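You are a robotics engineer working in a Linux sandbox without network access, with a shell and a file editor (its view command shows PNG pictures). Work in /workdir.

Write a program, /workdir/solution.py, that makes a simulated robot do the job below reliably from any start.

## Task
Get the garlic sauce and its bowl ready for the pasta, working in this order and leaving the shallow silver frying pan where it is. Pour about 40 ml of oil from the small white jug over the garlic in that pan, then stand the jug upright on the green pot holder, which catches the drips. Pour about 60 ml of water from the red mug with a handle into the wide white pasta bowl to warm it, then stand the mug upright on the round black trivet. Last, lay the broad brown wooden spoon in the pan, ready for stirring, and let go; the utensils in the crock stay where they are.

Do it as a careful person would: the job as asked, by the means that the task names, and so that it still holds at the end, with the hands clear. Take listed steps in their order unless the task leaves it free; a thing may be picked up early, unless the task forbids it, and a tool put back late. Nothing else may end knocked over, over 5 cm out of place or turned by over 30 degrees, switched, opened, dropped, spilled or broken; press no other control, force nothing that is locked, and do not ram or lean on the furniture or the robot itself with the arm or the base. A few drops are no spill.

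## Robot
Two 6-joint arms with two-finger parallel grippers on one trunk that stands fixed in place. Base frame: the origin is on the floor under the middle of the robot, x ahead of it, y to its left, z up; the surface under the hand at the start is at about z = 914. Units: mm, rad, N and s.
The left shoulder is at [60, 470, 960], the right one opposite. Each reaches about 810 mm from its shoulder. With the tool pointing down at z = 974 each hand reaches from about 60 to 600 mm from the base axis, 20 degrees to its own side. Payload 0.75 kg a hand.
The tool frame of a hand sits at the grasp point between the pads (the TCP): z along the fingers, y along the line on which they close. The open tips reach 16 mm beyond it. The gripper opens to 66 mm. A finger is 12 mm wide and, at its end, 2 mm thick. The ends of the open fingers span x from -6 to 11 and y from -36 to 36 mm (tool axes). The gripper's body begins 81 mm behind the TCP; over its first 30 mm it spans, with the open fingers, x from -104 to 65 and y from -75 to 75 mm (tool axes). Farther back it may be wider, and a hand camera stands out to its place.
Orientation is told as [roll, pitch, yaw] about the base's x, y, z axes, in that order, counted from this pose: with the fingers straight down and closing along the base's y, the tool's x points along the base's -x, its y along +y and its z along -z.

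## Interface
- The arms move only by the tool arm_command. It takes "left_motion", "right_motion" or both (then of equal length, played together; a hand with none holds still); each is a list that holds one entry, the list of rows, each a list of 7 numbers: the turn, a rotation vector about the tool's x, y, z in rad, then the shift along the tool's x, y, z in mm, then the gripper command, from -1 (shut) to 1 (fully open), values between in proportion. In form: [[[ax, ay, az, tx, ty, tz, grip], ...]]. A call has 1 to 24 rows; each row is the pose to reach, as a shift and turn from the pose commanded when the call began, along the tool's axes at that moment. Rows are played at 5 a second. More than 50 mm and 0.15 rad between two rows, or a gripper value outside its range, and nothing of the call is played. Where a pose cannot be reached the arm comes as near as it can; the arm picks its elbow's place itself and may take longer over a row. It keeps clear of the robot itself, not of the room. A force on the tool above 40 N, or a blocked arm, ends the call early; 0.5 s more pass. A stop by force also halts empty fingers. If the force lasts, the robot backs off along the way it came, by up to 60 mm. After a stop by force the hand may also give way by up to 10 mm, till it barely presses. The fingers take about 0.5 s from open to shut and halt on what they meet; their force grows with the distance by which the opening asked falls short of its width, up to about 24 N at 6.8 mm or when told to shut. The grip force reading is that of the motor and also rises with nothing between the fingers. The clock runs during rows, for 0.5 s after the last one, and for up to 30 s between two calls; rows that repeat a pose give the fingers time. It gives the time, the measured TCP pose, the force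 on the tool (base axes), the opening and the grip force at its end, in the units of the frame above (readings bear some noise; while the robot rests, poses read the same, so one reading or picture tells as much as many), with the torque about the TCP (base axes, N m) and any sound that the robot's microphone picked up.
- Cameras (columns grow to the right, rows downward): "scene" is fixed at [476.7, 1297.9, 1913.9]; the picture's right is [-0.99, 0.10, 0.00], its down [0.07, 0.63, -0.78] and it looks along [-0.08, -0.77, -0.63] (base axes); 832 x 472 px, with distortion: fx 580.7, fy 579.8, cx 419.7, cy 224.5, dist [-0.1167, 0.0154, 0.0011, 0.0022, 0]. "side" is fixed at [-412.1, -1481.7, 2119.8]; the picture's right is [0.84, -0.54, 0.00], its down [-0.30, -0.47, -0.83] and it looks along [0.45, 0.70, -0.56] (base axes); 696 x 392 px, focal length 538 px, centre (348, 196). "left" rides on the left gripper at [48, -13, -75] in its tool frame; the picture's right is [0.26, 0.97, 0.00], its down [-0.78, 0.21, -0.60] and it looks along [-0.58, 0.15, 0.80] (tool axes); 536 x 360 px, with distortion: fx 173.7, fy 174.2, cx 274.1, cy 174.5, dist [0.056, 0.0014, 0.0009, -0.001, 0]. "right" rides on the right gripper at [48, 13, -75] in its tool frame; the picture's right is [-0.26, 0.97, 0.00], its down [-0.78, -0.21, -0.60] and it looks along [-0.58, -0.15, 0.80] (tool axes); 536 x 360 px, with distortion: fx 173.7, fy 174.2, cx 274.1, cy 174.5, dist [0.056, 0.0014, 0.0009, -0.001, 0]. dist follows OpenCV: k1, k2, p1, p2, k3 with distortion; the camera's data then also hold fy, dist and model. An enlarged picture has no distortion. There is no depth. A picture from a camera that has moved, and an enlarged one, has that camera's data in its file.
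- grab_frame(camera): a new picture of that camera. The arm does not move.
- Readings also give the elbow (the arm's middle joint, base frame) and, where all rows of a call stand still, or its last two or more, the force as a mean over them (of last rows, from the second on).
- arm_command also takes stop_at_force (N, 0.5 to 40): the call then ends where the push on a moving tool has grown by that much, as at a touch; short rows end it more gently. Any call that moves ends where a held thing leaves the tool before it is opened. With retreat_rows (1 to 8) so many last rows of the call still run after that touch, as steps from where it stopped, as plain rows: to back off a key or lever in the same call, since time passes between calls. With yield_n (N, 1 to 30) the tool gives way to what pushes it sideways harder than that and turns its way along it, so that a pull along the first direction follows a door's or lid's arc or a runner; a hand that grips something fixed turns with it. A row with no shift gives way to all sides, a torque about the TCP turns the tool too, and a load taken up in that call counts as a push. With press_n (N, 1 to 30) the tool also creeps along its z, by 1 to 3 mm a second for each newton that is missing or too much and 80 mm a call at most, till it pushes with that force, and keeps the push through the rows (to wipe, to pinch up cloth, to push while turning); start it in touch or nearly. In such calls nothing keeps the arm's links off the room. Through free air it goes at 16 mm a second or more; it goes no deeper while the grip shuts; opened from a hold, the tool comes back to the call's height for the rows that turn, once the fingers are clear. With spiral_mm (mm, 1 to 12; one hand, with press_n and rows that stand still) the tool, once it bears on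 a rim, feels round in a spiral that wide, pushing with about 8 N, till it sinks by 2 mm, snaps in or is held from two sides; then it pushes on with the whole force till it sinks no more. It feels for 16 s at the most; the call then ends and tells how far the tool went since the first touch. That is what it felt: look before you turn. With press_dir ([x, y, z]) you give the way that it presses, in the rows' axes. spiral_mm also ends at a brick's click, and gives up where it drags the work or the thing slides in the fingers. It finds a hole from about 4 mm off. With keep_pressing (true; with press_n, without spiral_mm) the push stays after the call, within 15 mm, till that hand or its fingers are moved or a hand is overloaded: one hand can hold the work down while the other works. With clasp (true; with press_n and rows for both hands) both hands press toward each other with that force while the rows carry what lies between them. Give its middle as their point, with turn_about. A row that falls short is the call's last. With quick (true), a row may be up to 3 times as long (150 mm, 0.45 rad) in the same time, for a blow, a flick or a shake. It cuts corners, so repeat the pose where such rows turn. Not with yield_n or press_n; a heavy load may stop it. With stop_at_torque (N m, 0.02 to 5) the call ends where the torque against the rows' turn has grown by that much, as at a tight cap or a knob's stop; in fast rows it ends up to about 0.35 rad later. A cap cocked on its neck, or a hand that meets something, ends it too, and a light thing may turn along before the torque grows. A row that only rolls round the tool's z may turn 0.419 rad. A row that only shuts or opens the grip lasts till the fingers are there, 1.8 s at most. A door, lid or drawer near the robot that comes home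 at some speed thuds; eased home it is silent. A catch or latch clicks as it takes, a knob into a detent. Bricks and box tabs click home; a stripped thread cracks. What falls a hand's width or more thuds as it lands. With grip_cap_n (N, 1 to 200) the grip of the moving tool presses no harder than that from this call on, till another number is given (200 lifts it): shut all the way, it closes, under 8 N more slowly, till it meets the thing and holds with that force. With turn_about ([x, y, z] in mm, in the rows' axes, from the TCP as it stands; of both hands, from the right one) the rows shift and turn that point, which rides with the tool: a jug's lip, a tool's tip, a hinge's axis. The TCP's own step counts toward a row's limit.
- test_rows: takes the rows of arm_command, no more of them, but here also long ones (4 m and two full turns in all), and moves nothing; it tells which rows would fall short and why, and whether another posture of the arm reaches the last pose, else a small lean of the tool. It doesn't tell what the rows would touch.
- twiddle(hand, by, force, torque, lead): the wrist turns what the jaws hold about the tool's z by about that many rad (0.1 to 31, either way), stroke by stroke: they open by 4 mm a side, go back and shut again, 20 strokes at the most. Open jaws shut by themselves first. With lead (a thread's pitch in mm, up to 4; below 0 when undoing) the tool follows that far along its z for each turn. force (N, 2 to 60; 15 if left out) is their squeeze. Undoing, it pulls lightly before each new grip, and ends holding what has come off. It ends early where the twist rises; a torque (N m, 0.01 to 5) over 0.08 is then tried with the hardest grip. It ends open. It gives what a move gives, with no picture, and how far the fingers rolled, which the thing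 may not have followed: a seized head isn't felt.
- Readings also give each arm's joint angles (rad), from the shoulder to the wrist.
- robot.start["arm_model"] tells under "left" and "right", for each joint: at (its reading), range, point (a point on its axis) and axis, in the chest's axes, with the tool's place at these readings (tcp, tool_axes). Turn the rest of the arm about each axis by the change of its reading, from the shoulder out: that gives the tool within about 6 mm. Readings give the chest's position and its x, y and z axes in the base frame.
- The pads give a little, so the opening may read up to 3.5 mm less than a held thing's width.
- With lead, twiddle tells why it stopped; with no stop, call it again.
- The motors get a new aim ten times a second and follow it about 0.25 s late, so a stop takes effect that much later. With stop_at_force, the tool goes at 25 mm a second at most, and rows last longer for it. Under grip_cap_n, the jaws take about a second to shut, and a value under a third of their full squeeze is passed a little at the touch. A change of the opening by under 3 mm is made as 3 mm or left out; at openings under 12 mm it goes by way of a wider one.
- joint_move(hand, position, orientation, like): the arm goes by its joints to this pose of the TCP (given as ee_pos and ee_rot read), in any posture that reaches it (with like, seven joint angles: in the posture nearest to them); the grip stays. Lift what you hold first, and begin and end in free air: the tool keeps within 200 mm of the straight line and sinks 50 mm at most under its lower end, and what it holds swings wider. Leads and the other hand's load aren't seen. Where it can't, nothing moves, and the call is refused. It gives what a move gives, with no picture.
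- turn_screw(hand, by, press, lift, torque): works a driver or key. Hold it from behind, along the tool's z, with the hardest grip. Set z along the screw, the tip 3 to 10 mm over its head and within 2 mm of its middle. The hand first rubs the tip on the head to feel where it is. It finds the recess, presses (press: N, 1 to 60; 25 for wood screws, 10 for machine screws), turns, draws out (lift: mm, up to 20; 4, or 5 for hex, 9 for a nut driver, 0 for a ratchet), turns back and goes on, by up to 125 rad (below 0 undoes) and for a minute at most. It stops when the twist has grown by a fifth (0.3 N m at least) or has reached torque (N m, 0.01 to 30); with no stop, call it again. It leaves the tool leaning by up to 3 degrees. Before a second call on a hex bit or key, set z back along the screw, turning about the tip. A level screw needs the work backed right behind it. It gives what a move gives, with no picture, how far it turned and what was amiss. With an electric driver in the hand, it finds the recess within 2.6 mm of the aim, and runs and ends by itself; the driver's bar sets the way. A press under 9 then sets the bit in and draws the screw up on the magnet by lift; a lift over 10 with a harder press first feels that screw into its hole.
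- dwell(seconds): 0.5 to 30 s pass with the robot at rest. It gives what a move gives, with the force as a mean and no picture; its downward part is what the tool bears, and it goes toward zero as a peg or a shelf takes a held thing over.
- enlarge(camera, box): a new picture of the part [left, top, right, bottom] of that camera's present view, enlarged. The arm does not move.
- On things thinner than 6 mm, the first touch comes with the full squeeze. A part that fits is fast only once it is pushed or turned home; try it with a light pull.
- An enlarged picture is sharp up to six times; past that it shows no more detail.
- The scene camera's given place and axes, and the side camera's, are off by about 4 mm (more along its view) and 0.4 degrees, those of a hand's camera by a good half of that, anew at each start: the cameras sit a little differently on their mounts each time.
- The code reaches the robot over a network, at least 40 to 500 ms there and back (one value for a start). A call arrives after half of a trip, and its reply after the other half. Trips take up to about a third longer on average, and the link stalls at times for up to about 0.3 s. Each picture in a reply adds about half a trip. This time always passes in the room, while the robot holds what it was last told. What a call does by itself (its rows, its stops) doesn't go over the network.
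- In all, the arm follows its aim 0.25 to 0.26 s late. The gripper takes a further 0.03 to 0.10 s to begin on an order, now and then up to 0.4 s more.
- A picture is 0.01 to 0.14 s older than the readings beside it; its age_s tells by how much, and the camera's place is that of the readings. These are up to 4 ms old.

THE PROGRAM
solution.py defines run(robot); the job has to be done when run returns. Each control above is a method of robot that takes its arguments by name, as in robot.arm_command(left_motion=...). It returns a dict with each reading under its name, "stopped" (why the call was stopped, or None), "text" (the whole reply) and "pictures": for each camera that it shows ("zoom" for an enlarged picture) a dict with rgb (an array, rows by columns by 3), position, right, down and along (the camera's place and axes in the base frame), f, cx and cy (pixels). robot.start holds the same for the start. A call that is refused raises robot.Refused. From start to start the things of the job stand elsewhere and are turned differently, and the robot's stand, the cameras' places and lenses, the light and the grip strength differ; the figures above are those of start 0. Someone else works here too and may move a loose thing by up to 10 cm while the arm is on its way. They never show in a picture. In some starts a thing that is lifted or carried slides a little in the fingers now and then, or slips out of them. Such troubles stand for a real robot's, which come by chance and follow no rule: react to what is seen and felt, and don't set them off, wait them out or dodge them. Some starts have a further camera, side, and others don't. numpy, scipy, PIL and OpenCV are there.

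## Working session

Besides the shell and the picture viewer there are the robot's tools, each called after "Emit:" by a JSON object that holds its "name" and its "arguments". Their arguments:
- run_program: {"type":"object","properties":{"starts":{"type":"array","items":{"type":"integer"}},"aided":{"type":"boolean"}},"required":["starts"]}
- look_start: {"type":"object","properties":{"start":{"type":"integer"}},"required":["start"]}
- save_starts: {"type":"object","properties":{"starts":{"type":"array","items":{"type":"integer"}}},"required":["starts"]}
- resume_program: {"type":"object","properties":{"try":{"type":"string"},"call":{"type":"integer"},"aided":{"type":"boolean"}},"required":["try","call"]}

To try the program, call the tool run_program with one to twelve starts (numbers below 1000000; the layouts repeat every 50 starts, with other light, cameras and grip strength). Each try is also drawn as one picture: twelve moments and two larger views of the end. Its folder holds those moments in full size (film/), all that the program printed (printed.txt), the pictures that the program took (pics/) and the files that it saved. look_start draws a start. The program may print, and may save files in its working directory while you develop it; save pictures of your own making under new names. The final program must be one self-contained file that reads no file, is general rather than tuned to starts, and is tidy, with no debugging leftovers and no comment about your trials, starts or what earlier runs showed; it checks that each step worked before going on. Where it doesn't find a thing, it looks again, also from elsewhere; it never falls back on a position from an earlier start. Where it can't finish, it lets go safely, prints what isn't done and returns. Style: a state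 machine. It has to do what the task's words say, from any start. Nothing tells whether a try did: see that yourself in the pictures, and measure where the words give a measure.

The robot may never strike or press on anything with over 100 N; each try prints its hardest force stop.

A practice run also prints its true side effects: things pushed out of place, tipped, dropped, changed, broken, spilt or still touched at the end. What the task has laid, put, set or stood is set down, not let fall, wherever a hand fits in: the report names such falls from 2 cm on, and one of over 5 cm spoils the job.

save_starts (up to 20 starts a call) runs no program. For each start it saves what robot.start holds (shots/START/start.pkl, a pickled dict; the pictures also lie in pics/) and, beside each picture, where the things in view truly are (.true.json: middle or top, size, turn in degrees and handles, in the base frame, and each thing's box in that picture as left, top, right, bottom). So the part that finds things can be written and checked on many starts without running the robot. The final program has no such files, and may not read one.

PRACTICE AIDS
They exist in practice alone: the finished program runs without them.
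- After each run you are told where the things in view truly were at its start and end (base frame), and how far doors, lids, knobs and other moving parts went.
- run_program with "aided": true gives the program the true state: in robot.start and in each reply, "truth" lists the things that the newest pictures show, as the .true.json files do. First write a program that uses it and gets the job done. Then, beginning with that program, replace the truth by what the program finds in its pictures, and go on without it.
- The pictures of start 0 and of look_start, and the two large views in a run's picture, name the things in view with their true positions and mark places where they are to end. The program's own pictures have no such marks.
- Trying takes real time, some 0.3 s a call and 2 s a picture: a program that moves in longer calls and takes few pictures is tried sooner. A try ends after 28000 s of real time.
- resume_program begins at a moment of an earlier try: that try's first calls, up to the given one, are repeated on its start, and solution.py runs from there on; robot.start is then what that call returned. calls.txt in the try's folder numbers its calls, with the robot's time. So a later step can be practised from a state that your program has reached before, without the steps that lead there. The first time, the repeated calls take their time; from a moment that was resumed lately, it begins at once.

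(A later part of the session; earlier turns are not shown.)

```bash
cd /workdir; cat src/d_search.py src/e_arm.py
```

```text
# ---------------------------------------------------------------- finding things

def grid_around(centre, reach, step):
    axes = [np.arange(-r, r + 1e-6, step) for r in np.broadcast_to(reach, 2)]
    return np.insert(np.stack(np.meshgrid(*axes), -1).reshape(-1, 2), 2, 0, axis=1) + centre


def worktop(side):
    """The spots on the counter, the stove and the middle of the robot's plate that an arm can work at."""
    spots = np.vstack([grid_around([560, 0, COUNTER], (330, 900), 6), grid_around([60, 0, COUNTER], (108, 150), 6)])
    return spots[norm((spots - SHOULDER[side])[:, :2], axis=1) < 840]


def counter_colour(picture):
    """The colour of the free counter on the left; where that is out of view, the middling colour of the picture."""
    points = grid_around([560, 400, COUNTER], (200, 350), 20)
    points = points[picture.shows(points)]
    colours = picture.lookup(picture.colour, picture.project(points)) if len(points) > 100 else picture.colour[::4, ::4]
    return np.median(colours.reshape(-1, 3), axis=0)


def masked_mean(values, shown):
    return (values * shown).sum(-1) / (shown.sum(-1) + 0.1 * shown.shape[-1]) * 1.1


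def all_round(strength, shown, normals):
    """A mean of edge strengths that is high only if the edges show on all sides."""
    sectors = np.eye(8)[np.round(bearing(normals) / (np.pi / 4)).astype(int) % 8]
    means = ((strength * shown) @ sectors + 0.4) / (shown @ sectors + 2)
    return np.exp(np.log(means).mean(-1))


def match(picture, shape, spots, yaw, reference, slack):
    """How well colours and edges fit the shape if it stands on each of these neighbouring spots."""
    frame = pose(spin(Z, yaw), spots.mean(0))
    eye, steps = apply(inv(frame), picture.eye), (spots - frame[:3, 3])[:, None]

    def looks(pixels):
        return shape.looks(*np.moveaxis(picture.sample(picture.colour, pixels) - reference, -1, 0))

    points = apply(frame, shape.patch(eye)) + steps
    pixels = picture.project(points)
    scores = masked_mean(looks(pixels), picture.shows(points))
    likely = scores > 0.2
    if likely.any():
        outline = moved(shape.outline(eye), frame)
        points, normals = outline.points + steps[likely], picture.normals(outline)[1]
        pixels = picture.project(points)
        strength = picture.edge_strength(pixels, normals, outline.kinds, slack)
        if shape.stands_out:
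            strength *= 1 - 0.7 * looks(pixels + normals * 12 * picture.focal[0] / norm(eye))
        scores[likely] *= all_round(strength, picture.shows(points), normals)
    return scores * likely


def best_place(picture, shape, spots, reference):
    scores = np.array([match(picture, shape, spots, yaw, reference, 1) for yaw in shape.yaws])
    turn, spot = np.unravel_index(scores.argmax(), scores.shape)
    return scores.max(), pose(spin(Z, shape.yaws[turn]), spots[spot])


def likely_places(picture, shape, spots, reference):
    """The best few poses of a shape on or near the spots, each with its score."""
    tiles = np.unique(spots // 250, axis=0, return_inverse=True)[1].ravel()
    scores = np.zeros(len(spots))
    for tile in range(tiles.max() + 1):
        scores[tiles == tile] = match(picture, shape, spots[tiles == tile], 0.0, reference, 2)
    found = []
    while len(found) < 6 and scores.max() > 0.02:
        seed = spots[scores.argmax()]
        scores[norm(spots - seed, axis=1) < 50] = 0
        found.append(best_place(picture, shape, grid_around(seed, shape.reach / 5, 2.5), reference))
    return sorted(found, key=lambda item: -item[0])


def blade_match(picture, colours, utensil, frames):
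    """How well a map of the blade's colours fills the blade in each pose, and no more than that."""
    inside, outside = (masked_mean(picture.lookup(colours, picture.project(points)), picture.shows(points))
                       for points in (apply(frames, ring[ring[:, 0] > 80]) for ring in map(utensil.grown, (-10, 12))))
    return inside * (1 - outside)


def likely_lies(picture, colours, utensil, spots):
    """The best few poses of a utensil with its blade over one of the spots, level or with its handle propped up."""
    def score(frames):
        points = apply(frames, utensil.hull[::2])
        pixels = picture.project(points)
        along = picture.project(apply(frames, (utensil.hull + utensil.tangents)[::2])) - pixels
        edges = picture.edge_strength(pixels, along[..., ::-1] * [1, -1], ANY, 2)
        return blade_match(picture, colours, utensil, frames) * masked_mean(edges, picture.shows(points))

    spots = spots[picture.shows(spots) & (picture.lookup(colours, picture.project(spots)) > 0.4)]
    if not len(spots):
        return []
    turns = (spin(Z, around(120))[:, None] @ spin(Y, [0, 0.18])).reshape(-1, 1, 3, 3)
    frames, found = pose(turns, spots) @ pose(position=-utensil.blade), []
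    scores = np.array([score(row) for row in frames])
    while len(found) < 4 and scores.max() > 0.08:
        turn, spot = np.unravel_index(scores.argmax(), scores.shape)
        found.append(frames[turn, spot])
        note("lie", scores.max())
        scores[(turns[:, 0, :, 0] @ turns[turn, 0, :, 0] > 0.97)[:, None] & (norm(spots - spots[spot], axis=1) < 50)] = 0
    return found


def fit_utensil(picture, utensil, guesses, doubt):
    """Fit a utensil that lies about as in one of the guesses."""
    def fitted(start, size):
        turns = np.column_stack([start[:3, :3].T * [[0.012], [0.005], [0.005]], np.zeros((3, 3))])
        return fit_shape(picture, utensil, start, size * np.vstack([turns, np.eye(6)[3:]]))

    best = max((fitted(guess, doubt) for guess in guesses), key=lambda fit: fit.support)
    return fitted(best.pose, 3)


def recognise(picture, vessel, guess, tilt, shift):
    """Fit a standing vessel whose handle may point anywhere."""
    body = fit_shape(picture, vessel.plain, guess, np.diag([tilt, tilt, 1e-3, shift, shift, 3 + shift * tilt * 10])).pose
    turns = body @ pose(spin(Z, around(72)))
    scores = []
    for turn in turns:
        outline = visible_outline(picture, vessel, turn)
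        scores.append((picture.edge_strength(*picture.normals(outline), outline.kinds, 4) - 0.15).sum())
    return fit_shape(picture, vessel, turns[np.argmax(scores)], np.diag([tilt, tilt, 0.08, 2, 2, 2]))


def slips(thing, frame, tool):
    """The ways in which a pinched thing may have moved in the fingers, as modes for a fit."""
    up, across, lever = frame[:3, 2], tool[:3, 1], apply(frame, thing.middle) - apply(tool, 7 * Z)
    along = np.cross(up, across)
    hinges = [np.r_[axis, np.cross(axis, lever)] for axis in (0.04 * across, 0.045 * along, 0.12 * up)]
    return np.array(hinges + [np.r_[0.08 * up, 0, 0, 0]] + [np.r_[0, 0, 0, step] for step in (3 * up, 1.5 * across, 1.5 * along)])


def fit_in_hand(picture, thing, guess, tool):
    """Fit a pinched thing, which may have slid along the fingers or swung far round the line between the pads."""
    fits, inward = [], np.sign(apply(inv(tool) @ guess, thing.middle)[1])
    for slide, swing in sorted(product((0, 12, 24), (0, 0.17, -0.17, 0.35, -0.35, 0.55, -0.55)), key=lambda g: g[0] / 50 + abs(g[1])):
        start = turned(shifted(guess, slide * tool[:3, 2]), tool[:3, :3] @ (slide / 120 * inward, swing, 0), apply(tool, 7 * Z))
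        fits.append(fit_shape(picture, thing, start, slips(thing, start, tool)))
        if fits[-1].support > (0.42 if slide or swing else 0.35):
            break
    best = max(fits, key=lambda fit: fit.support - 0.1 * norm(difference(guess, fit.pose)[:3])).pose
    return fit_shape(picture, thing, best, slips(thing, best, tool) / 2)


VOLUMES = np.arange(5, 200, 0.5)


def filling_scores(picture, vessel, frame):
    """For each of VOLUMES, how clearly the picture shows the edge that so much liquid would draw on the inner wall."""
    wall, up = vessel.inner_wall(np.arange(vessel.floor + 2, vessel.height - 4, 0.4)[:, None], around(120)), frame[2, :3]
    shown = vessel.open_to(wall[::5], apply(inv(frame), picture.eye)) & picture.shows(apply(frame, wall[::5]))
    shown = np.repeat(shown, 5, 0)[:len(wall)]
    if not shown.any():
        return 0 * VOLUMES
    facing = np.cross(np.gradient(wall, axis=1), np.gradient(wall, axis=0))[shown]
    level = np.cross(up, facing)
    pixels, normals = picture.normals(moved(outline_of(wall[shown], level, unit(np.cross(facing, level))), frame))

    def step(way):
        taps = [np.sign(k) * picture.sample(picture.colour, (pixels + k * way + j * way[:, ::-1] * [1, -1])[None])[0]
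                for k in (-3, -1.5, 1.5, 3) for j in (-3, 0, 3)]
        return 2 * np.mean(taps, axis=0)

    across, along = step(normals), step(normals[:, ::-1] * [1, -1])
    size = norm(across, axis=1)
    strength = np.clip((size - 1.5 * norm(along, axis=1)) / (size + 0.06), 0, 1) * vessel.wet(*across.T)
    nearness = np.maximum(1 - abs(VOLUMES[:, None] - vessel.volumes(up, wall[shown] @ up)) / 2, 0)
    return nearness @ strength / (nearness.sum(1) + 15)


def read_filling(scores, expected, doubt):
    """The volume that each picture's scores show near the one that they agree on; NaN where a picture shows none."""
    blur = np.exp(-0.5 * ((VOLUMES[:, None] - VOLUMES) / 4) ** 2)
    agreed = np.mean([(blur * row).max(1) for row in scores], axis=0) * np.exp(-0.1 * ((VOLUMES - expected) / doubt) ** 2)
    near = np.array(scores) * np.exp(-0.5 * ((VOLUMES - VOLUMES[agreed.argmax()]) / 10) ** 2)
    return np.where(near.max(1) > 0.17, VOLUMES[near.argmax(1)], np.nan)


# ---------------------------------------------------------------- arms

class Link:
    """The robot and its newest readings."""

    def __init__(self, robot):
        self.robot, self.readings = robot, robot.start

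    def move(self, control, **arguments):
        self.readings = getattr(self.robot, control)(**arguments)
        return self.readings.get("stopped")

    def picture(self, camera, box=None):
        reply = self.robot.grab_frame(camera=camera) if box is None else self.robot.enlarge(camera=camera, box=box)
        return Picture(reply["pictures"][camera if box is None else "zoom"])


def box_around(picture, points, margin):
    pixels = picture.project(points)
    corners = np.clip([pixels.min(0) - margin, pixels.max(0) + margin], [[0, 0], [20, 20]], [picture.size - 20, picture.size])
    return corners.astype(int).ravel().tolist()


Load = namedtuple("Load", "thing in_tool firm")


class Arm:
    """One arm, commanded in true poses. The joints read wrong by constant offsets, which it learns from pictures."""
    ERROR_SPREAD = np.r_[[0.05] * 6, [0.008] * 3, [3.0] * 3, [4.0] * 3]    # joints, tool turn, tool shift, base shift

    def __init__(self, link, side):
        self.link, self.side, self.grip, self.load = link, side, 1.0, None
        self.errors, self.sightings, self.line_views = np.zeros(15), [], []
        self.view = Picture(link.readings["pictures"][side])
        self.command = self.read_pose
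        self.mount = inv(self.read_pose) @ self.view.pose
        self.pinches = cache(lambda thing: rim_pinches(thing, self.mount[:3, 3]) if isinstance(thing, Vessel) else edge_pinches(thing))

    @property
    def read_pose(self):
        angles, position = (self.link.readings[f"{self.side}_ee_{key}"] for key in ("rot", "pos"))
        return pose(Rotation.from_euler("xyz", angles).as_matrix() @ DOWN, position)

    @property
    def joints(self):
        coarse = np.delete(np.array(self.link.readings[f"{self.side}_joint angles"], float), 2)
        fine = inverse_kinematics(self.side, self.read_pose, np.zeros(6))[0]
        return fine if abs(fine - coarse).max() < 0.03 else coarse

    @property
    def gap(self):
        return self.link.readings[f"{self.side}_finger_gap"]

    @property
    def tool(self):
        return self.tool_at(self.joints)

    @property
    def carried(self):
        """The pose of what the hand holds."""
        return self.tool @ self.load.in_tool

    def tool_at(self, joints, errors=None):
        errors = self.errors if errors is None else errors
        tool = forward_kinematics(self.side, joints + errors[..., :6])[0] @ pose(rot(errors[..., 6:9]), errors[..., 9:12])
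        return shifted(tool, errors[..., 12:])

    def joints_for(self, tools):
        ideal = shifted(tools, -self.errors[12:]) @ inv(pose(rot(self.errors[6:9]), self.errors[9:12]))
        return inverse_kinematics(self.side, ideal, self.errors[:6])

    def load_clouds(self):
        return [apply(self.carried, 1.2 * (self.load.thing.skin - self.load.thing.middle) + self.load.thing.middle)] if self.load else []

    def clouds(self):
        """Clouds of points whose hulls cover the arm and what it holds."""
        ball = unit(np.array([corner for corner in product((-1, 0, 1), repeat=3) if any(corner)]))
        (shoulder, elbow, wrist), tool = forward_kinematics(self.side, self.joints)[1], self.tool
        links = [np.vstack([shoulder + 90 * ball, elbow + 70 * ball]), np.vstack([elbow + 60 * ball, wrist + 50 * ball])]
        return links + [apply(tool, centre) + (radius + 11) * ball for *centre, radius in HAND_BALLS] + self.load_clouds()

    # learning the errors

    def sight(self, picture, seen, known, doubt):
        """Learn from a frame that lies at `known` and showed at `seen` in this picture."""
        self.sightings.append((self.joints, self.mount @ inv(picture.pose) @ seen, known, np.asarray(doubt, float)))
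        self.fit_errors()

    def sight_lines(self, picture):
        lines, lengths = straight_lines(picture)
        self.line_views.append((self.joints, lines, line_spread(lengths)))

    def sight_fingertips(self, pictures):
        """Correct the camera's place on the hand. The brightest of several pictures shows the dark fingers alone."""
        merged = Picture(self.link.robot.start["pictures"][self.side])
        merged.rgb, merged.pose = np.max([picture.rgb for picture in pictures], axis=0), self.mount
        fit = fit_shape(merged, Fingertips, np.eye(4), 2.5 * np.eye(6)[3:])
        note("fingertips", fit.support, fit.pose[:3, 3], (inv(fit.pose) @ self.mount)[:3, 3])
        if fit.support > 0.35:
            self.mount = inv(fit.pose) @ self.mount

    def search_errors(self):
        """Find the offsets that make the room's edges run along its three directions in all views."""
        random = np.random.default_rng(0)
        trials = random.normal(size=(4000, 15)) * self.ERROR_SPREAD
        for blur in (0.04, 0.025, 0.015, 0.01, 0.005):
            score = -1.5 * ((trials / self.ERROR_SPREAD) ** 2).sum(1)
            for joints, lines, spread in self.line_views:
                misses = line_errors(lines, (self.tool_at(joints, trials) @ self.mount)[:, :3, :3])
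                score += (np.exp(-0.5 * misses ** 2 / (spread ** 2 + blur ** 2)) / np.sqrt(spread / 0.02)).sum(1)
            best = trials[np.argsort(-score)[:30]]
            trials = np.vstack([best, np.repeat(best, 30, 0) + random.normal(size=(900, 15)) * self.ERROR_SPREAD * blur * 10])
        self.errors = np.r_[best[0, :9], np.zeros(6)]
        self.fit_errors()

    def fit_errors(self):
        def residuals(scaled):
            errors = scaled * self.ERROR_SPREAD
            parts = [scaled]
            for joints, lines, spread in self.line_views:
                tool = self.tool_at(joints, errors)
                misses = line_errors(lines, (tool @ self.mount)[:3, :3]) / spread
                parts += [0.4 * misses / np.sqrt(1 + misses ** 2 / 2), (tool - self.tool_at(joints, 0 * errors))[:3, 3] / 20]
            for joints, in_tool, known, doubt in self.sightings:
                misses = difference(self.tool_at(joints, errors) @ in_tool, known) / doubt
                parts.append(misses / np.sqrt(1 + (misses ** 2).sum() / 25))
            return np.concatenate(parts)

        self.errors = least_squares(residuals, self.errors / self.ERROR_SPREAD, max_nfev=25).x * self.ERROR_SPREAD

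    # pictures

    def picture(self, points=None):
        """A picture from the hand at its true pose; with points, an enlarged one around them."""
        tool, gap = self.tool, self.gap
        self.view.pose = tool @ self.mount
        picture = self.link.picture(self.side, None if points is None else box_around(self.view, points, 14))
        picture.pose = self.view.pose
        picture.hidden = lambda p: behind_fingers(apply(inv(tool), p), self.mount[:3, 3], gap)
        return picture

    def overview(self):
        """A picture from the hand for finding things beyond the fingers and their load."""
        picture = self.picture()
        fingers = [[(x, side * (self.gap / 2 + y), z) for z, width, *faces in FINGER for x in (-width, width) for y in faces]
                   for side in (1, -1)]
        picture.cover([apply(self.tool, finger) for finger in fingers] + self.load_clouds())
        picture.closer = self.picture
        return picture

    # motion

    def swing(self, joints, halvings=3):
        """Go by the joints to a posture, through free air. A long or refused swing is made in halves."""
        start, stopped = self.joints, "the way is too long"
        if abs(joints - start)[0] < 1.3 or not halvings:
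            goal = forward_kinematics(self.side, joints)[0]
            angles = Rotation.from_matrix(goal[:3, :3] @ DOWN).as_euler("xyz")
            try:
                stopped = self.link.move("joint_move", hand=self.side, position=goal[:3, 3].tolist(),
                                         orientation=angles.tolist(), like=np.insert(joints, 2, 0).tolist())
                self.command, halvings = self.read_pose if stopped else goal, 0
            except self.link.robot.Refused as refusal:
                stopped = str(refusal)
        if halvings:
            self.swing((start + joints) / 2, halvings - 1)
            self.swing(joints, halvings - 1)
        elif stopped:
            raise Trouble(f"the {self.side} arm did not get through: {stopped}")

    def play(self, commands):
        """Play commanded poses as rows, to their end."""
        rows, last = [], self.command
        for command in commands:
            rows += list(between(last, command, 48, 0.145))
            last = command
        for first in range(0, len(rows), 24):
            steps = inv(self.command) @ np.array(rows[first:first + 24])
            motion = np.column_stack([rotvec(steps[:, :3, :3]), steps[:, :3, 3], np.full(len(steps), self.grip)])
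            stopped = self.link.move("arm_command", **{f"{self.side}_motion": [motion.tolist()]})
            self.command = self.read_pose if stopped else self.command @ steps[-1]
            if stopped:
                raise Trouble(f"the {self.side} arm {stopped}")

    def friction(self, joints):
        """How far the aim has to lead each joint to move it one way and the other: most where it lifts the arm."""
        length, loaded = lever(self.side, joints), isinstance(self.load and self.load.thing, Vessel)
        weight = np.array([0, length / 900, 0.2, 0, 0, 0]) * loaded
        raising = 1.0 if loaded and length > LONGEST_LEVER + 10 else 0.55 + 0.0054 * length
        return (np.radians([-0.2, -raising, -0.85, -0.2, -0.35, -0.15] - weight),
                np.radians([0.2, 0.1, 0.15, 0.2, 0.25, 0.15] - weight))

    def follow(self, tools, extra=0.0):
        """Lead the tool through true poses, one a row."""
        path, slack = self.joints_for(np.asarray(tools))
        steps = np.diff(np.vstack([self.joints, path]), axis=0)
        if slack.min() < -0.06 or abs(steps).max() > 1.0:
            raise Trouble(f"the way is out of the {self.side} arm's reach")
        lead, aims = wrap(inverse_kinematics(self.side, self.command, np.zeros(6))[0] - self.joints), []
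        for joints, step in zip(path, steps):
            lead = np.clip(lead + 8 * step, *self.friction(joints))
            aims.append(joints + lead + extra)
        self.play(forward_kinematics(self.side, np.array(aims))[0])

    def bear(self, tools, rad):
        """Lead the tool through true poses, but higher where the arm is stretched, by steps of so many rad.

        Shoulder and elbow then never turn against each other there, which would read as a force and stop the arm.
        """
        tools, way = np.concatenate([self.tool[None], tools]), []
        path = self.joints_for(tools)[0]
        for stretched, rows in groupby(range(len(path)), lambda row: path[row, 2] < 1.0):
            rows, raising = list(rows), 0
            if stretched and len(rows) > 1:
                corner = path[rows, 1:3].min(0) - 0.02
                up, down = (np.linspace(end, corner, int(max(end - corner) / rad) + 2) for end in path[[rows[0], rows[-1]], 1:3])
                rows, pairs = rows[:1] * len(up) + rows + rows[-1:] * len(down), np.vstack([up, [corner] * len(rows), down[::-1]])
                postures = np.array([path[rows], np.column_stack([path[rows, 0], pairs, path[rows, 3:]])]) + self.errors[:6]
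                raising = np.diff(forward_kinematics(self.side, postures)[1][..., 2, :], axis=0)[0]
            way += list(shifted(tools[rows], raising))
        self.follow(way[1:])

    def go(self, tools, mm=25, rad=0.1):
        """Straight moves through true poses."""
        way = [self.tool]
        for tool in np.reshape(tools, (-1, 4, 4)):
            way += list(between(way[-1], tool, mm, rad))
        self.follow(way[1:])

    def settle(self, tool, mm=2.0, rad=0.012):
        """Make up for what the soft joints still miss, until the tool rests at the pose."""
        extra = np.zeros(6)
        for _ in range(3):
            miss = difference(self.tool, tool)
            if norm(miss[3:]) < mm and norm(miss[:3]) < rad:
                break
            extra = extra + np.clip(0.6 * (self.joints_for(tool)[0] - self.joints), -0.01, 0.01)
            self.follow([tool] * 2, extra)

    def set_grip(self, opening, rows=3):
        self.grip = float(np.clip(opening / 33 - 1, -1, 1))
        self.play([self.command] * rows)
```

```bash
cd /workdir; cat src/f_plan.py src/g_kitchen.py
```

```text
# ---------------------------------------------------------------- planning

# Balls (x, y, z, radius) that cover the hand, in tool axes. The first six are the fingers.
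HAND_BALLS = np.array([(0, s * y, z, r) for y, z, r in ((16, 6, 11), (22, -22, 18), (28, -52, 26)) for s in (1, -1)]
                      + [(x, s * y, -95, r) for x, y, r in ((14, 61, 22), (-14, 61, 22), (0, 22, 31)) for s in (1, -1)]
                      + [(-93, 0, -122, 37), (-55, 0, -112, 30), (54, 0, -95, 27), (0, 0, -135, 40), (0, 0, -175, 40),
                         (0, 0, -215, 45)], float)
PAD = pose(position=-3.2 * X)    # the TCP, seen from the middle of the pads
# A block is an upright slab with round ends: x0, y0, x1, y1, radius, bottom, top.
# Always there are the worktop, the robot's plate and its camera pole.
FIXED = [(1200, -2000, 1200, 2000, 1000, 0, COUNTER), (0, -2000, 0, 2000, 400, 0, PLATE), (-204, 0, -204, 0, 50, 0, 2000)]
# What stands around the work, measured from the pan's middle: the pots on the back burners, their handles,
# the free burner, the spoon rest, and the things along the wall.
BACKGROUND = np.array([(250, 6, 250, 6, 110, 0, 1042), (222, -435, 222, -435, 104, 0, 1128), (93, -477, 93, -393, 10, 1030, 1048),
                       (186, 99, 149, 180, 22, 0, 1044), (183, -84, 142, -243, 14, 1005, 1045), (0, -435, 0, -435, 125, 0, 945),
                       (234, -245, 234, -245, 70, 0, 945), (245, 245, 245, 245, 45, 0, 962), (380, 200, 380, 1000, 110, 0, 1110)], float)
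PAN_HANDLE = np.array([(-60, -115, -147, -277, 16, 0, 1024)], float)
Pinches = namedtuple("Pinches", "grasps costs sights")
Pour = namedtuple("Pour", "lip heading spot rise pull first")
Leg = namedtuple("Leg", "planner grasp pour place")
Stands = namedtuple("Stands", "frames costs")
NOWHERE = Stands(np.zeros((0, 4, 4)), np.zeros(0))


def blocks_at(blocks, place):
    return list(blocks + np.r_[place[:2, 3], place[:2, 3], 0, 0, 0])


def blocks_of(shape, place, hollow):
    """The blocks that a thing takes up. The pan counts as full to the rim unless it is to be hollow."""
    x, y, z = place[:3, 3]
    if isinstance(shape, Utensil):
        ends = apply(place, [130 * X, -145 * X])
        return [(*ends[:, :2].ravel(), 30, 0, ends[:, 2].max() + 15)]
    blocks = [(x, y, x, y, shape.reach, 0, z + shape.height + 3)]
    if isinstance(shape, Vessel):
        blocks.append((x, y, *apply(place, 68 * X)[:2], 9, 0, z + shape.height - 7))
    if shape is PAN and hollow:
        rim = apply(place, polar(shape.reach - 6, around(10)))[:, :2]
        blocks = [(*a, *b, 6, 0, z + shape.height) for a, b in zip(rim, np.roll(rim, 1, 0))] + [(x, y, x, y, shape.reach, 0, z + shape.floor)]
    return blocks + (blocks_at(PAN_HANDLE, place) if shape is PAN else [])


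def ball_clearance(centres, radii, blocks):
    """The least free distance of each set of balls from the blocks."""
    start, span = blocks[:, :2], blocks[:, 2:4] - blocks[:, :2]
    offset = centres[..., None, :2] - start
    along = np.clip((offset * span).sum(-1) / ((span ** 2).sum(-1) + 1e-9), 0, 1)
    aside = norm(offset - along[..., None] * span, axis=-1) - blocks[:, 4]
    above = np.maximum(blocks[:, 5] - centres[..., 2:], centres[..., 2:] - blocks[:, 6])
    distance = np.where((aside > 0) & (above > 0), np.hypot(aside, above), np.maximum(aside, above))
    return (distance.min(-1) - radii).min(-1)


def arm_clearance(side, joints, tools, blocks, balls=HAND_BALLS):
    elbow, wrist = np.moveaxis(forward_kinematics(side, joints)[1][..., 1:, None, :], -3, 0)
    forearm = elbow + np.array([[0.3], [0.55], [0.8]]) * (wrist - elbow)
    hand = apply(tools.reshape(-1, 4, 4), balls[:, :3]).reshape(tools.shape[:-2] + (-1, 3))
    own_body = norm((hand - SHOULDER[side])[..., :2], axis=-1).min(-1) - 130
    return np.minimum(own_body, ball_clearance(np.concatenate([hand, forearm], -2), np.r_[balls[:, 3], [42] * 3], blocks))


def load_clearance(thing, frames, blocks):
    return ball_clearance(apply(frames.reshape(-1, 4, 4), thing.skin), 7, blocks).reshape(frames.shape[:-2])


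def rim_pinch(vessel, azimuth, lean, flip):
    """The tool's pose, in the vessel's axes, with one finger inside the wall and one outside."""
    depth, radius = np.interp(abs(lean), (0, 0.75, 0.9), (35, 23.5, 18)), vessel.profile(vessel.height - 10) - vessel.wall / 2 - 1
    sunk = depth - 16 * np.cos(lean) - 6 * abs(np.sin(lean))
    tool = pose(spin(X, lean) @ spin(Z, np.pi / 2) @ DOWN @ spin(Z, np.pi * flip), [radius, 0, vessel.height - sunk]) @ PAD
    slant = (vessel.profile(vessel.height) - vessel.profile(vessel.height - depth - 5)) / depth
    return pose(spin(Z, azimuth)) @ turned(tool, min(1.5 * slant, 0) * Y, apply(tool, 7 * Z))


def lips_for(vessel, grasp, eye):
    """The places on the rim to pour over with this grasp, and their costs.

    They lie across from the pinch, or the weight would twist the vessel in the fingers, and in view of the hand's camera.
    """
    away = bearing(grasp[:3, 3]) + np.pi
    lips = np.pi + np.linspace(-0.5, 0.5, 7) if vessel.spout else away + np.linspace(-0.25, 0.25, 3)
    points = vessel.inner_wall(np.arange(25, 65, 10)[:, None, None], lips[:, None] + np.linspace(-1.5, 1.5, 13))
    view = (vessel.open_to(points, apply(grasp, eye)) & ~behind_fingers(apply(inv(grasp), points), eye, 5)).mean((0, 2))
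    twist = abs(wrap(lips - away))
    usable = (view > 0.05) & (abs(wrap(lips)) > 0.9) & (twist < 0.7) & (np.pi - tilt_of(grasp) < vessel.most_lean + 0.12)
    return lips[usable], (12 * ramp(view, 0.35, 0.1) ** 1.5 + 3 * twist)[usable]


def rim_pinches(vessel, eye):
    """All usable pinches, each with its cost and the further cost of pouring with it."""
    finger = np.array([(s * (6 + (16 - z) / 4), y, z) for s in (-1, 0, 1) for y in (-22, -12, -2, 2, 12, 22) for z in (16, 6, -4, -16)])
    pinches = []
    for lean in np.linspace(-0.9, 0.9, 13):
        for flip in (0, 1):
            for azimuth in around(24):
                grasp = rim_pinch(vessel, azimuth, lean, flip)
                beside_handle = norm(apply(grasp, finger)[:, None] - vessel.handle, axis=-1).min() > 12
                seen_from_above = apply(grasp, eye)[2] > vessel.height + 24
                if beside_handle and seen_from_above and (not vessel.spout or abs(azimuth) < 1.9):
                    cost = 3 * max(abs(lean) - 0.3, 0) + 15 * max(abs(lean) - vessel.most_lean, 0) + 0.6 * abs(azimuth) * bool(vessel.spout)
                    pinches.append((grasp, cost, lips_for(vessel, grasp, eye)[1].min(initial=np.inf)))
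    return Pinches(*map(np.array, zip(*pinches)))


def edge_pinches(utensil):
    """Pinches from edge to edge, from either face. A pinch that leans across lets the utensil roll in the fingers."""
    pinches = []
    for face, flip, across, along in product((0, np.pi), (0, np.pi), (0, 0.1, -0.1, 0.2, -0.2, 0.33, -0.33), np.linspace(-0.45, 0.45, 7)):
        grasp = utensil.hold @ pose(spin(X, face + across) @ spin(Y, along) @ DOWN @ spin(Z, flip))
        pinches.append((grasp @ pose(position=(27 * abs(across) - 7) * Z) @ PAD, 150 * across ** 2 + 3 * abs(across) + abs(along), 0.0))
    return Pinches(*map(np.array, zip(*pinches)))


def homeward(side, position):
    return unit((SHOULDER[side] - position) * [1, 1, 0])


def hover(tools, height=45):
    """The poses from which the fingers slide along their length to these."""
    return shifted(tools, -tools[..., :3, 2] * height / np.maximum(-tools[..., 2:3, 2], 0.6))


def tilted(vessel, pour, tilt):
    """The vessel's pose at a tilt: from the first tilt on, its lip is over the spot and all of it above the spot."""
    lip, heading, spot, rise, pull, first = (np.asarray(part) for part in pour)
    rotation = spin(Z, heading) @ spin(Y, tilt) @ spin(Z, -lip)
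    heights = np.linspace(0, vessel.height, 11)
    edge = vessel.radius(vessel.height, lip)
    drop = (np.multiply.outer(np.cos(tilt), vessel.height - heights)
            + np.asarray(np.sin(tilt))[..., None] * (vessel.profile(heights) - edge[..., None])).max(-1)
    position = spot + np.maximum(drop, rise)[..., None] * Z + ramp(tilt, first, 0.0)[..., None] * pull
    return pose(rotation, position - (rotation @ polar(edge, lip, vessel.height)[..., None])[..., 0])


class Planner:
    """Finds poses and ways for one arm and one thing among the others. `care` scales the margins that it demands."""

    def __init__(self, arm, thing, blocks, care):
        self.arm, self.thing, self.blocks, self.care = arm, thing, blocks, care
        self.balls = HAND_BALLS if isinstance(thing, Vessel) else HAND_BALLS[6:]    # fingers have to go in beside a flat thing

    def margin(self, tools, frames=None, stride=0.7, pouring=False):
        """For each row of tool poses, with the thing's poses: 1 where all is roomy, below 0 where the row can't be passed through."""
        joints, slack = self.arm.joints_for(tools)
        slack = np.minimum(slack, joints[..., 2] - (0.85 if pouring else 0.68) - 0.07 * self.care)    # a straight elbow reads false forces
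        if pouring:
            slack = np.minimum(slack, (LONGEST_LEVER + 5 - lever(self.arm.side, joints)) / 60)
        steady = abs(np.diff(joints, axis=-2)).max((-1, -2), initial=0) < stride
        margin = np.array(np.where(steady, np.minimum((slack.min(-1) - 0.08 * self.care) / 0.3, 1), -1))
        open_rows = margin > 0
        if open_rows.any():
            free = arm_clearance(self.arm.side, joints[open_rows], tools[open_rows], self.blocks, self.balls).min(-1)
            if frames is not None:
                free = np.minimum(free, load_clearance(self.thing, frames[open_rows], self.blocks).min(-1, initial=99) + 4)
            margin[open_rows] = np.minimum(margin[open_rows], (free - 8 - 6 * self.care) / 15)
        return margin

    def holds(self, grasps, frames):
        """What it costs to take or leave the thing with each grasp at each of these poses."""
        costs = []
        for grasp in grasps:
            tools = frames @ grasp
            margin = self.margin(np.stack([hover(tools), tools], 1))
            costs.append(np.where(margin > 0, 1.5 * (1 - margin), np.inf))
        return np.array(costs)

    def pours(self, grasp, target, place, tilts):
        """Ways to pour into the target with this grasp over this range of tilts, with their costs, the best first."""
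        vessel = self.thing
        (lips, sights), home = lips_for(vessel, grasp, self.arm.mount[:3, 3]), homeward(self.arm.side, place[:3, 3])
        if not len(lips):
            return []
        k, heading, aside, rise = (a.reshape(-1, 1) for a in np.meshgrid(range(len(lips)), around(30), target.aims, [20, 50, 80]))
        spot = apply(place, (target.height + 20) * Z) + aside[..., None] * home + polar(target.lead, heading)
        options = Pour(lips[k], heading, spot, rise, 0 * spot, tilts[0] + 0 * heading)
        cost = (aside / 40 + rise / 50 + sights[k])[:, 0]
        frames = tilted(vessel, options, np.array(tilts))
        margin = self.margin(frames @ grasp, frames, stride=2.5, pouring=True)
        best = np.repeat([k for k in np.argsort(cost - 1.5 * margin) if margin[k] > 0][:30], 4)
        if not len(best):
            return []
        pull = np.resize([0, 70, 140, 210], len(best))
        options = Pour(*(part[best] for part in options))._replace(pull=pull[:, None, None] * home)
        frames = tilted(vessel, options, np.linspace(0, tilts[1], 13))
        margin = self.margin(frames @ grasp, frames, stride=0.45, pouring=True)
        cost = cost[best] + pull / 300 + 1.5 * (1 - margin)
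        return [(cost[k], Pour(*(part[k, 0] for part in options))) for k in np.argsort(cost) if margin[k] > 0]

    def route(self, grasp, start, end):
        """Poses that carry the thing level from start to end, over or round the things between."""
        def raised(frame, height, pull):
            rise = max(height - frame[2, 3], 0)
            return shifted(frame, rise * Z + pull * homeward(self.arm.side, frame[:3, 3]) * ramp(rise, 0, 40))

        turn = difference(start, end)[2]
        for height in COUNTER + np.array([0, 130] if apart(start, end) < 30 else [130, 160, 90, 50, 185]):
            for leave, arrive, bow in ((0, 0, 0), (50, 0, 0), (0, 50, 0), (60, 60, 0), (130, 30, 0), (30, 130, 0), (130, 70, 0),
                                       (130, 130, 0), (40, 40, 90), (40, 40, -90)):
                first, last = raised(start, height, leave), raised(end, height, arrive)
                span = (last - first)[:3, 3]
                for angle in (turn, turn - 2 * np.pi * np.sign(turn)):
                    middle = nudged(first, np.r_[angle / 2 * Z, span / 2 + bow * unit(np.cross(Z, span))])
                    corners = [start, first, middle, last, end]
                    frames = np.concatenate([between(a, b, 14, 0.07) for a, b in zip(corners, corners[1:])])
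                    if isinstance(self.thing, Vessel):    # at both ends it is bound to be near to what it rests on
                        free = shifted(frames, np.outer(np.maximum(COUNTER + 40 - frames[:, 2, 3], 0), Z))
                    else:
                        free = frames[np.minimum(*(norm((frames - rest)[:, :3, 3], axis=1) for rest in (start, end))) > 58]
                    if self.margin((frames @ grasp)[None], free[None], stride=0.35)[0] > 0:
                        return frames
        return None

    def slide(self, tool, place):
        """The steps of the straight, free way over the counter that brings the pinched thing nearest to the shoulder."""
        side = self.arm.side
        steps = polar(np.arange(0, 111, 2.5), bearing(homeward(side, place[:3, 3])) + np.linspace(-0.9, 0.9, 7)[:, None])
        tools = shifted(tool, steps)
        free = np.minimum(load_clearance(self.thing, shifted(place, steps), self.blocks[1:]) - 25,
                          arm_clearance(side, self.arm.joints_for(tools)[0], tools, self.blocks) - 8)
        reached = np.minimum.accumulate(free, axis=1) >= min(free[0, 0] - 1, 0)
        best = np.where(reached, norm(place[:3, 3] + steps - SHOULDER[side], axis=-1), np.inf).min(1).argmin()
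        return steps[best, reached[best]]

    def linked(self, grasp, start, pours, stands):
        """The cheapest of the pours and of the stands that routes join up: the cost and the leg."""
        costs = stands.costs + self.holds([grasp], stands.frames)[0]
        for pour_cost, pour in pours[:9:3]:
            middle = start if pour is None else tilted(self.thing, pour, 0.0)
            if pour is None or self.route(grasp, start, middle) is not None:
                turns = abs(wrap(bearing(stands.frames[:, :3, 0]) - bearing(middle[:3, 0])))
                for k in np.argsort(costs + 0.15 * turns)[:4]:
                    if costs[k] < np.inf and self.route(grasp, middle, stands.frames[k]) is not None:
                        return pour_cost + costs[k], Leg(self, grasp, pour, stands.frames[k])
        return np.inf, None


def standing(vessel, spots, costs, blocks):
    """The poses in which the vessel has room on the spots, and their costs."""
    frames = pose(spin(Z, around(24)), spots[:, None]).reshape(-1, 4, 4)
    room = load_clearance(vessel, shifted(frames, 30 * Z), blocks) > 14
    return Stands(frames[room], np.repeat(costs, 24)[room])


def lying(utensil, pan, place, blocks):
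    """The poses in which the utensil has room with its tip on the pan's floor and its handle on the rim; flat is best."""
    tip, half_length, half_thickness = 80, utensil.hull[:, 0].max(), 4
    slope = np.arctan2(pan.height - pan.floor, pan.reach + tip)
    rolls = np.radians(np.add.outer([0, 180], [0, 15, -15, 30, -30, 50, -50, 70, -70])).ravel()
    lies = pose(spin(Y, slope), tip * X) @ pose(spin(X, rolls), -half_length * X)
    lies = shifted(lies, np.outer(pan.floor + half_thickness - apply(lies, utensil.hull)[..., 2].min(1), Z))
    frames = (place @ pose(spin(Z, around(24)))[:, None] @ lies).reshape(-1, 4, 4)
    roomy = load_clearance(utensil, frames, blocks) > 12
    return Stands(frames[roomy], np.tile(8 * np.sin(rolls) ** 2, 24)[roomy])


def next_leg(planners, start, goals, rests, pouring, held):
    """The first leg of the cheapest way to take the thing, pour from it if that is still to do, and leave it on a goal.

    A leg is all that one grasp does. Between legs the thing stands on one of the rests.
    `held` is the grasp with which the first planner's hand holds it already, if it does.
    """
    frames = np.concatenate([goals.frames, rests.frames])
    sets = [(planner, planner.arm.pinches(planner.thing)) for planner in planners if held is None or len(rests.frames)]
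    if held is not None:
        sets.insert(0, (planners[0], Pinches(held[None], np.zeros(1), np.zeros(1))))
    owners = [planner for planner, pinches in sets for _ in pinches.costs]
    grasps, costs, sights = (np.concatenate(parts) for parts in zip(*(pinches for _, pinches in sets)))
    holds = np.vstack([planner.holds(pinches.grasps, np.concatenate([start[None], frames])) for planner, pinches in sets])
    takes, holds = holds[:, 0] + costs if held is None else np.r_[0, costs[1:] + np.inf], holds[:, 1:]
    pause = np.r_[goals.costs + 9, rests.costs + 5]
    ends = np.r_[goals.costs, rests.costs + np.inf]
    ends = np.minimum(ends, pause + (holds + (costs + (holds + ends).min(1, initial=np.inf))[:, None]).min(0))
    finishes = (holds + ends).min(1, initial=np.inf)
    arrivals = (takes[:, None] + holds).min(0) + pause
    detours = (holds + arrivals).min(1, initial=np.inf) + costs if pouring else np.inf + costs
    bounds = np.minimum(takes, detours) + finishes
    sights = sights if pouring else 0 * costs
    least, best = np.inf, None
    for g in np.argsort(bounds + sights):
        if bounds[g] + sights[g] + 1.5 * bool(pouring) >= least:
            break
        onward = pause + holds[g] + costs[g] + finishes[g]
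        taker = g if takes[g] <= detours[g] else (takes[:, None] + holds + onward).min(1).argmin()
        if takes[taker] == np.inf:
            continue
        pours = owners[g].pours(grasps[g], *pouring) if pouring else [(0, None)]
        if not pours or bounds[g] + pours[0][0] >= least:
            continue
        if takes[g] <= detours[g]:
            cost, leg = owners[g].linked(grasps[g], start, pours, Stands(frames, takes[g] + ends))
        else:
            cost, leg = owners[taker].linked(grasps[taker], start, [(pours[0][0], None)], Stands(frames, takes[taker] + onward))
            takes[taker] += 0 if leg else np.inf
        if cost < least:
            least, best = cost, leg
    return least, best


# ---------------------------------------------------------------- the kitchen

class Kitchen:
    """Where the things are, and the fixed cameras that find them."""

    def __init__(self, link, arms):
        self.link, self.arms = link, arms
        self.cameras = [name for name in ("scene", "side") if name in link.robot.start["pictures"]]
        self.places, self.turns, self.stove = {}, {}, None

    def blocks(self, *left_out):
        things = [block for shape, place in self.places.items() if shape not in left_out
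                  for block in blocks_of(shape, place, SPOON in left_out)]
        return np.array(FIXED + things + ([] if self.stove is None else blocks_at(BACKGROUND, self.stove)))

    def on_surface(self, spots):
        """The spots, each at the height of the robot's plate, of the counter or of the mat that lies there."""
        spots = spots * [1, 1, 0] + np.where(spots[:, :1] < 200, PLATE, COUNTER) * Z
        for mat in (HOLDER, TRIVET):
            if mat in self.places:
                spots[apart(pose(position=spots), self.places[mat]) < mat.reach, 2] = COUNTER + mat.floor
        return spots

    def goals(self, thing, dish, side):
        """The poses in which the thing may be left on or in the dish.

        A vessel may stand a little off the middle: nearer to the arm, or out of the way of a hand that has to reach far.
        """
        place = self.places[dish]
        if isinstance(thing, Utensil):
            return lying(thing, dish, place, np.array(self.blocks(thing, dish).tolist() + blocks_at(PAN_HANDLE, place)))
        steps = polar(np.array([0, 18, 35, 35, 35]), bearing(homeward(side, place[:3, 3])) + np.array([0, 0, 0, 1.3, -1.3]))
        frames, costs = standing(thing, apply(place, dish.floor * Z) + steps, norm(steps, axis=1) / 15, self.blocks(thing))
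        for later in (self.places[shape][:3, 3] for shape in (MUG, TRIVET) if thing is JUG):
            lane = np.r_[later[:2], (later + 220 * homeward(side, later))[:2], 0, 0, 2000]
            crowding = ramp(load_clearance(thing, frames, lane[None]), 60, -20) ** 2
            costs = costs + 20 * crowding * ramp(norm((later - SHOULDER[side])[:2]), 680, 720)
        return Stands(frames, costs)

    def rests(self, thing):
        """The poses on the robot's plate, where both arms reach a vessel."""
        return standing(thing, np.array([(95, 0, PLATE)]), [0], self.blocks(thing)) if isinstance(thing, Vessel) else NOWHERE

    def picture(self, camera, box=None):
        """A picture from a fixed camera, set straight, with the arms and their loads masked out."""
        picture = self.link.picture(camera, box)
        clouds = [cloud for arm in self.arms.values() for cloud in arm.clouds()]
        if camera not in self.turns:
            picture.cover(clouds)
            self.turns[camera] = fixed_camera_turn(picture)
        picture.pose = nudged(picture.pose, np.r_[self.turns[camera], 0, 0, 0])
        picture.cover(clouds)
        picture.closer = lambda points: self.picture(camera, box_around(picture, points, 4))
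        return picture

    def views(self):
        return [self.picture(camera) for camera in self.cameras]

    @staticmethod
    def rate(shape, views, seed, reach):
        """How well each view shows the shape near the seed, and its pose there."""
        spots = grid_around(seed[:3, 3], reach, 2.5)
        scores, places = map(np.array, zip(*(best_place(view, shape.plain, spots, counter_colour(view)) for view in views)))
        return scores, pose(places[scores.argmax(), :3, :3], np.average(places[:, :3, 3], 0, scores ** 2 + 1e-9))

    def candidates(self, shape, views, spots):
        """Places where the shape may stand, the likeliest first: the score of each view, and the pose."""
        seeds = [item for view in views for item in likely_places(view, shape.plain, spots, counter_colour(view))]
        found = []
        for _, seed in sorted(seeds, key=lambda item: -item[0])[:8]:
            if all(apart(seed, place) > 35 for _, place in found):
                found.append(self.rate(shape, views, seed, 25))
        return sorted(found, key=lambda item: -item[0].sum())

    def find_dish(self, dish, views, spots):
        scores, place = (self.candidates(dish, views, spots) or [(np.zeros(1), None)])[0]
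        note("dish", dish.name, scores, place is not None and place[:3, 3])
        return place if scores.max() > 0.1 else None

    def find_vessel(self, vessel, views, spots):
        for _, guess in self.candidates(vessel, views, self.on_surface(spots))[:5]:
            fits = [recognise(view.closer(apply(guess, vessel.hull)), vessel, guess, 0.005, 12)
                    for view in views if view.shows(apply(guess, vessel.middle))]
            fit = max(fits, key=lambda fit: fit.support, default=Fit(guess, 0.0))
            note("examine", vessel.name, guess[:3, 3], fit.support, fit.pose[:3, 3], np.degrees(bearing(fit.pose[:3, 0])))
            if fit.support > vessel.least_support:
                return upright(fit.pose, self.on_surface(fit.pose[None, :3, 3])[0, 2])
        return None

    @staticmethod
    def find_utensil(utensil, views, spots):
        """Only the hand's camera, the first view, shows it well enough."""
        view = views[0]
        colours = utensil.looks(*np.moveaxis(view.colour - counter_colour(view), -1, 0))
        for guess in likely_lies(view, colours, utensil, spots + 25 * Z):
            picture = view.closer(apply(guess, utensil.grown(40)))
            variants = product((0, np.pi), (0, -0.4, 0.4), (0, -30, 30))
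            fit = fit_utensil(picture, utensil, [guess @ pose(spin(X, face + roll), slide * X) for face, roll, slide in variants], 10)
            note("examine", utensil.name, guess[:3, 3], fit.support, blade_match(view, colours, utensil, fit.pose), fit.pose[:3, 3], fit.pose[:3, 2], picture=picture, shape=utensil, frame=fit.pose)
            if fit.support > utensil.least_support and blade_match(view, colours, utensil, fit.pose) > 0.3:
                return fit.pose
        return None

    def find(self, shape, views, spots):
        """Note where the shape is, if it shows on or near one of the spots."""
        finder = {Vessel: self.find_vessel, Utensil: self.find_utensil}.get(type(shape), self.find_dish)
        place = finder(shape, views, spots)
        if place is not None:
            self.places[shape] = place
            if shape is PAN and self.stove is None:
                self.stove = place
        return place is not None

    def has_moved(self, shape, views):
        """Whether the thing shows clearly better somewhere near than where it was; if so, note its new place."""
        old = self.places[shape]
        spots, there = grid_around(old[:3, 3], 120, 6), self.rate(shape, views, old, 12.5)[0].sum()
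        for scores, place in self.candidates(shape, views, spots)[:1]:
            note("moved?", shape.name, there, scores, (place - old)[:2, 3])
            if apart(place, old) > 18 and scores.sum() > 1.3 * there + 0.05:
                return self.find(shape, views, spots) and apart(self.places[shape], old) > 18
        return False
```

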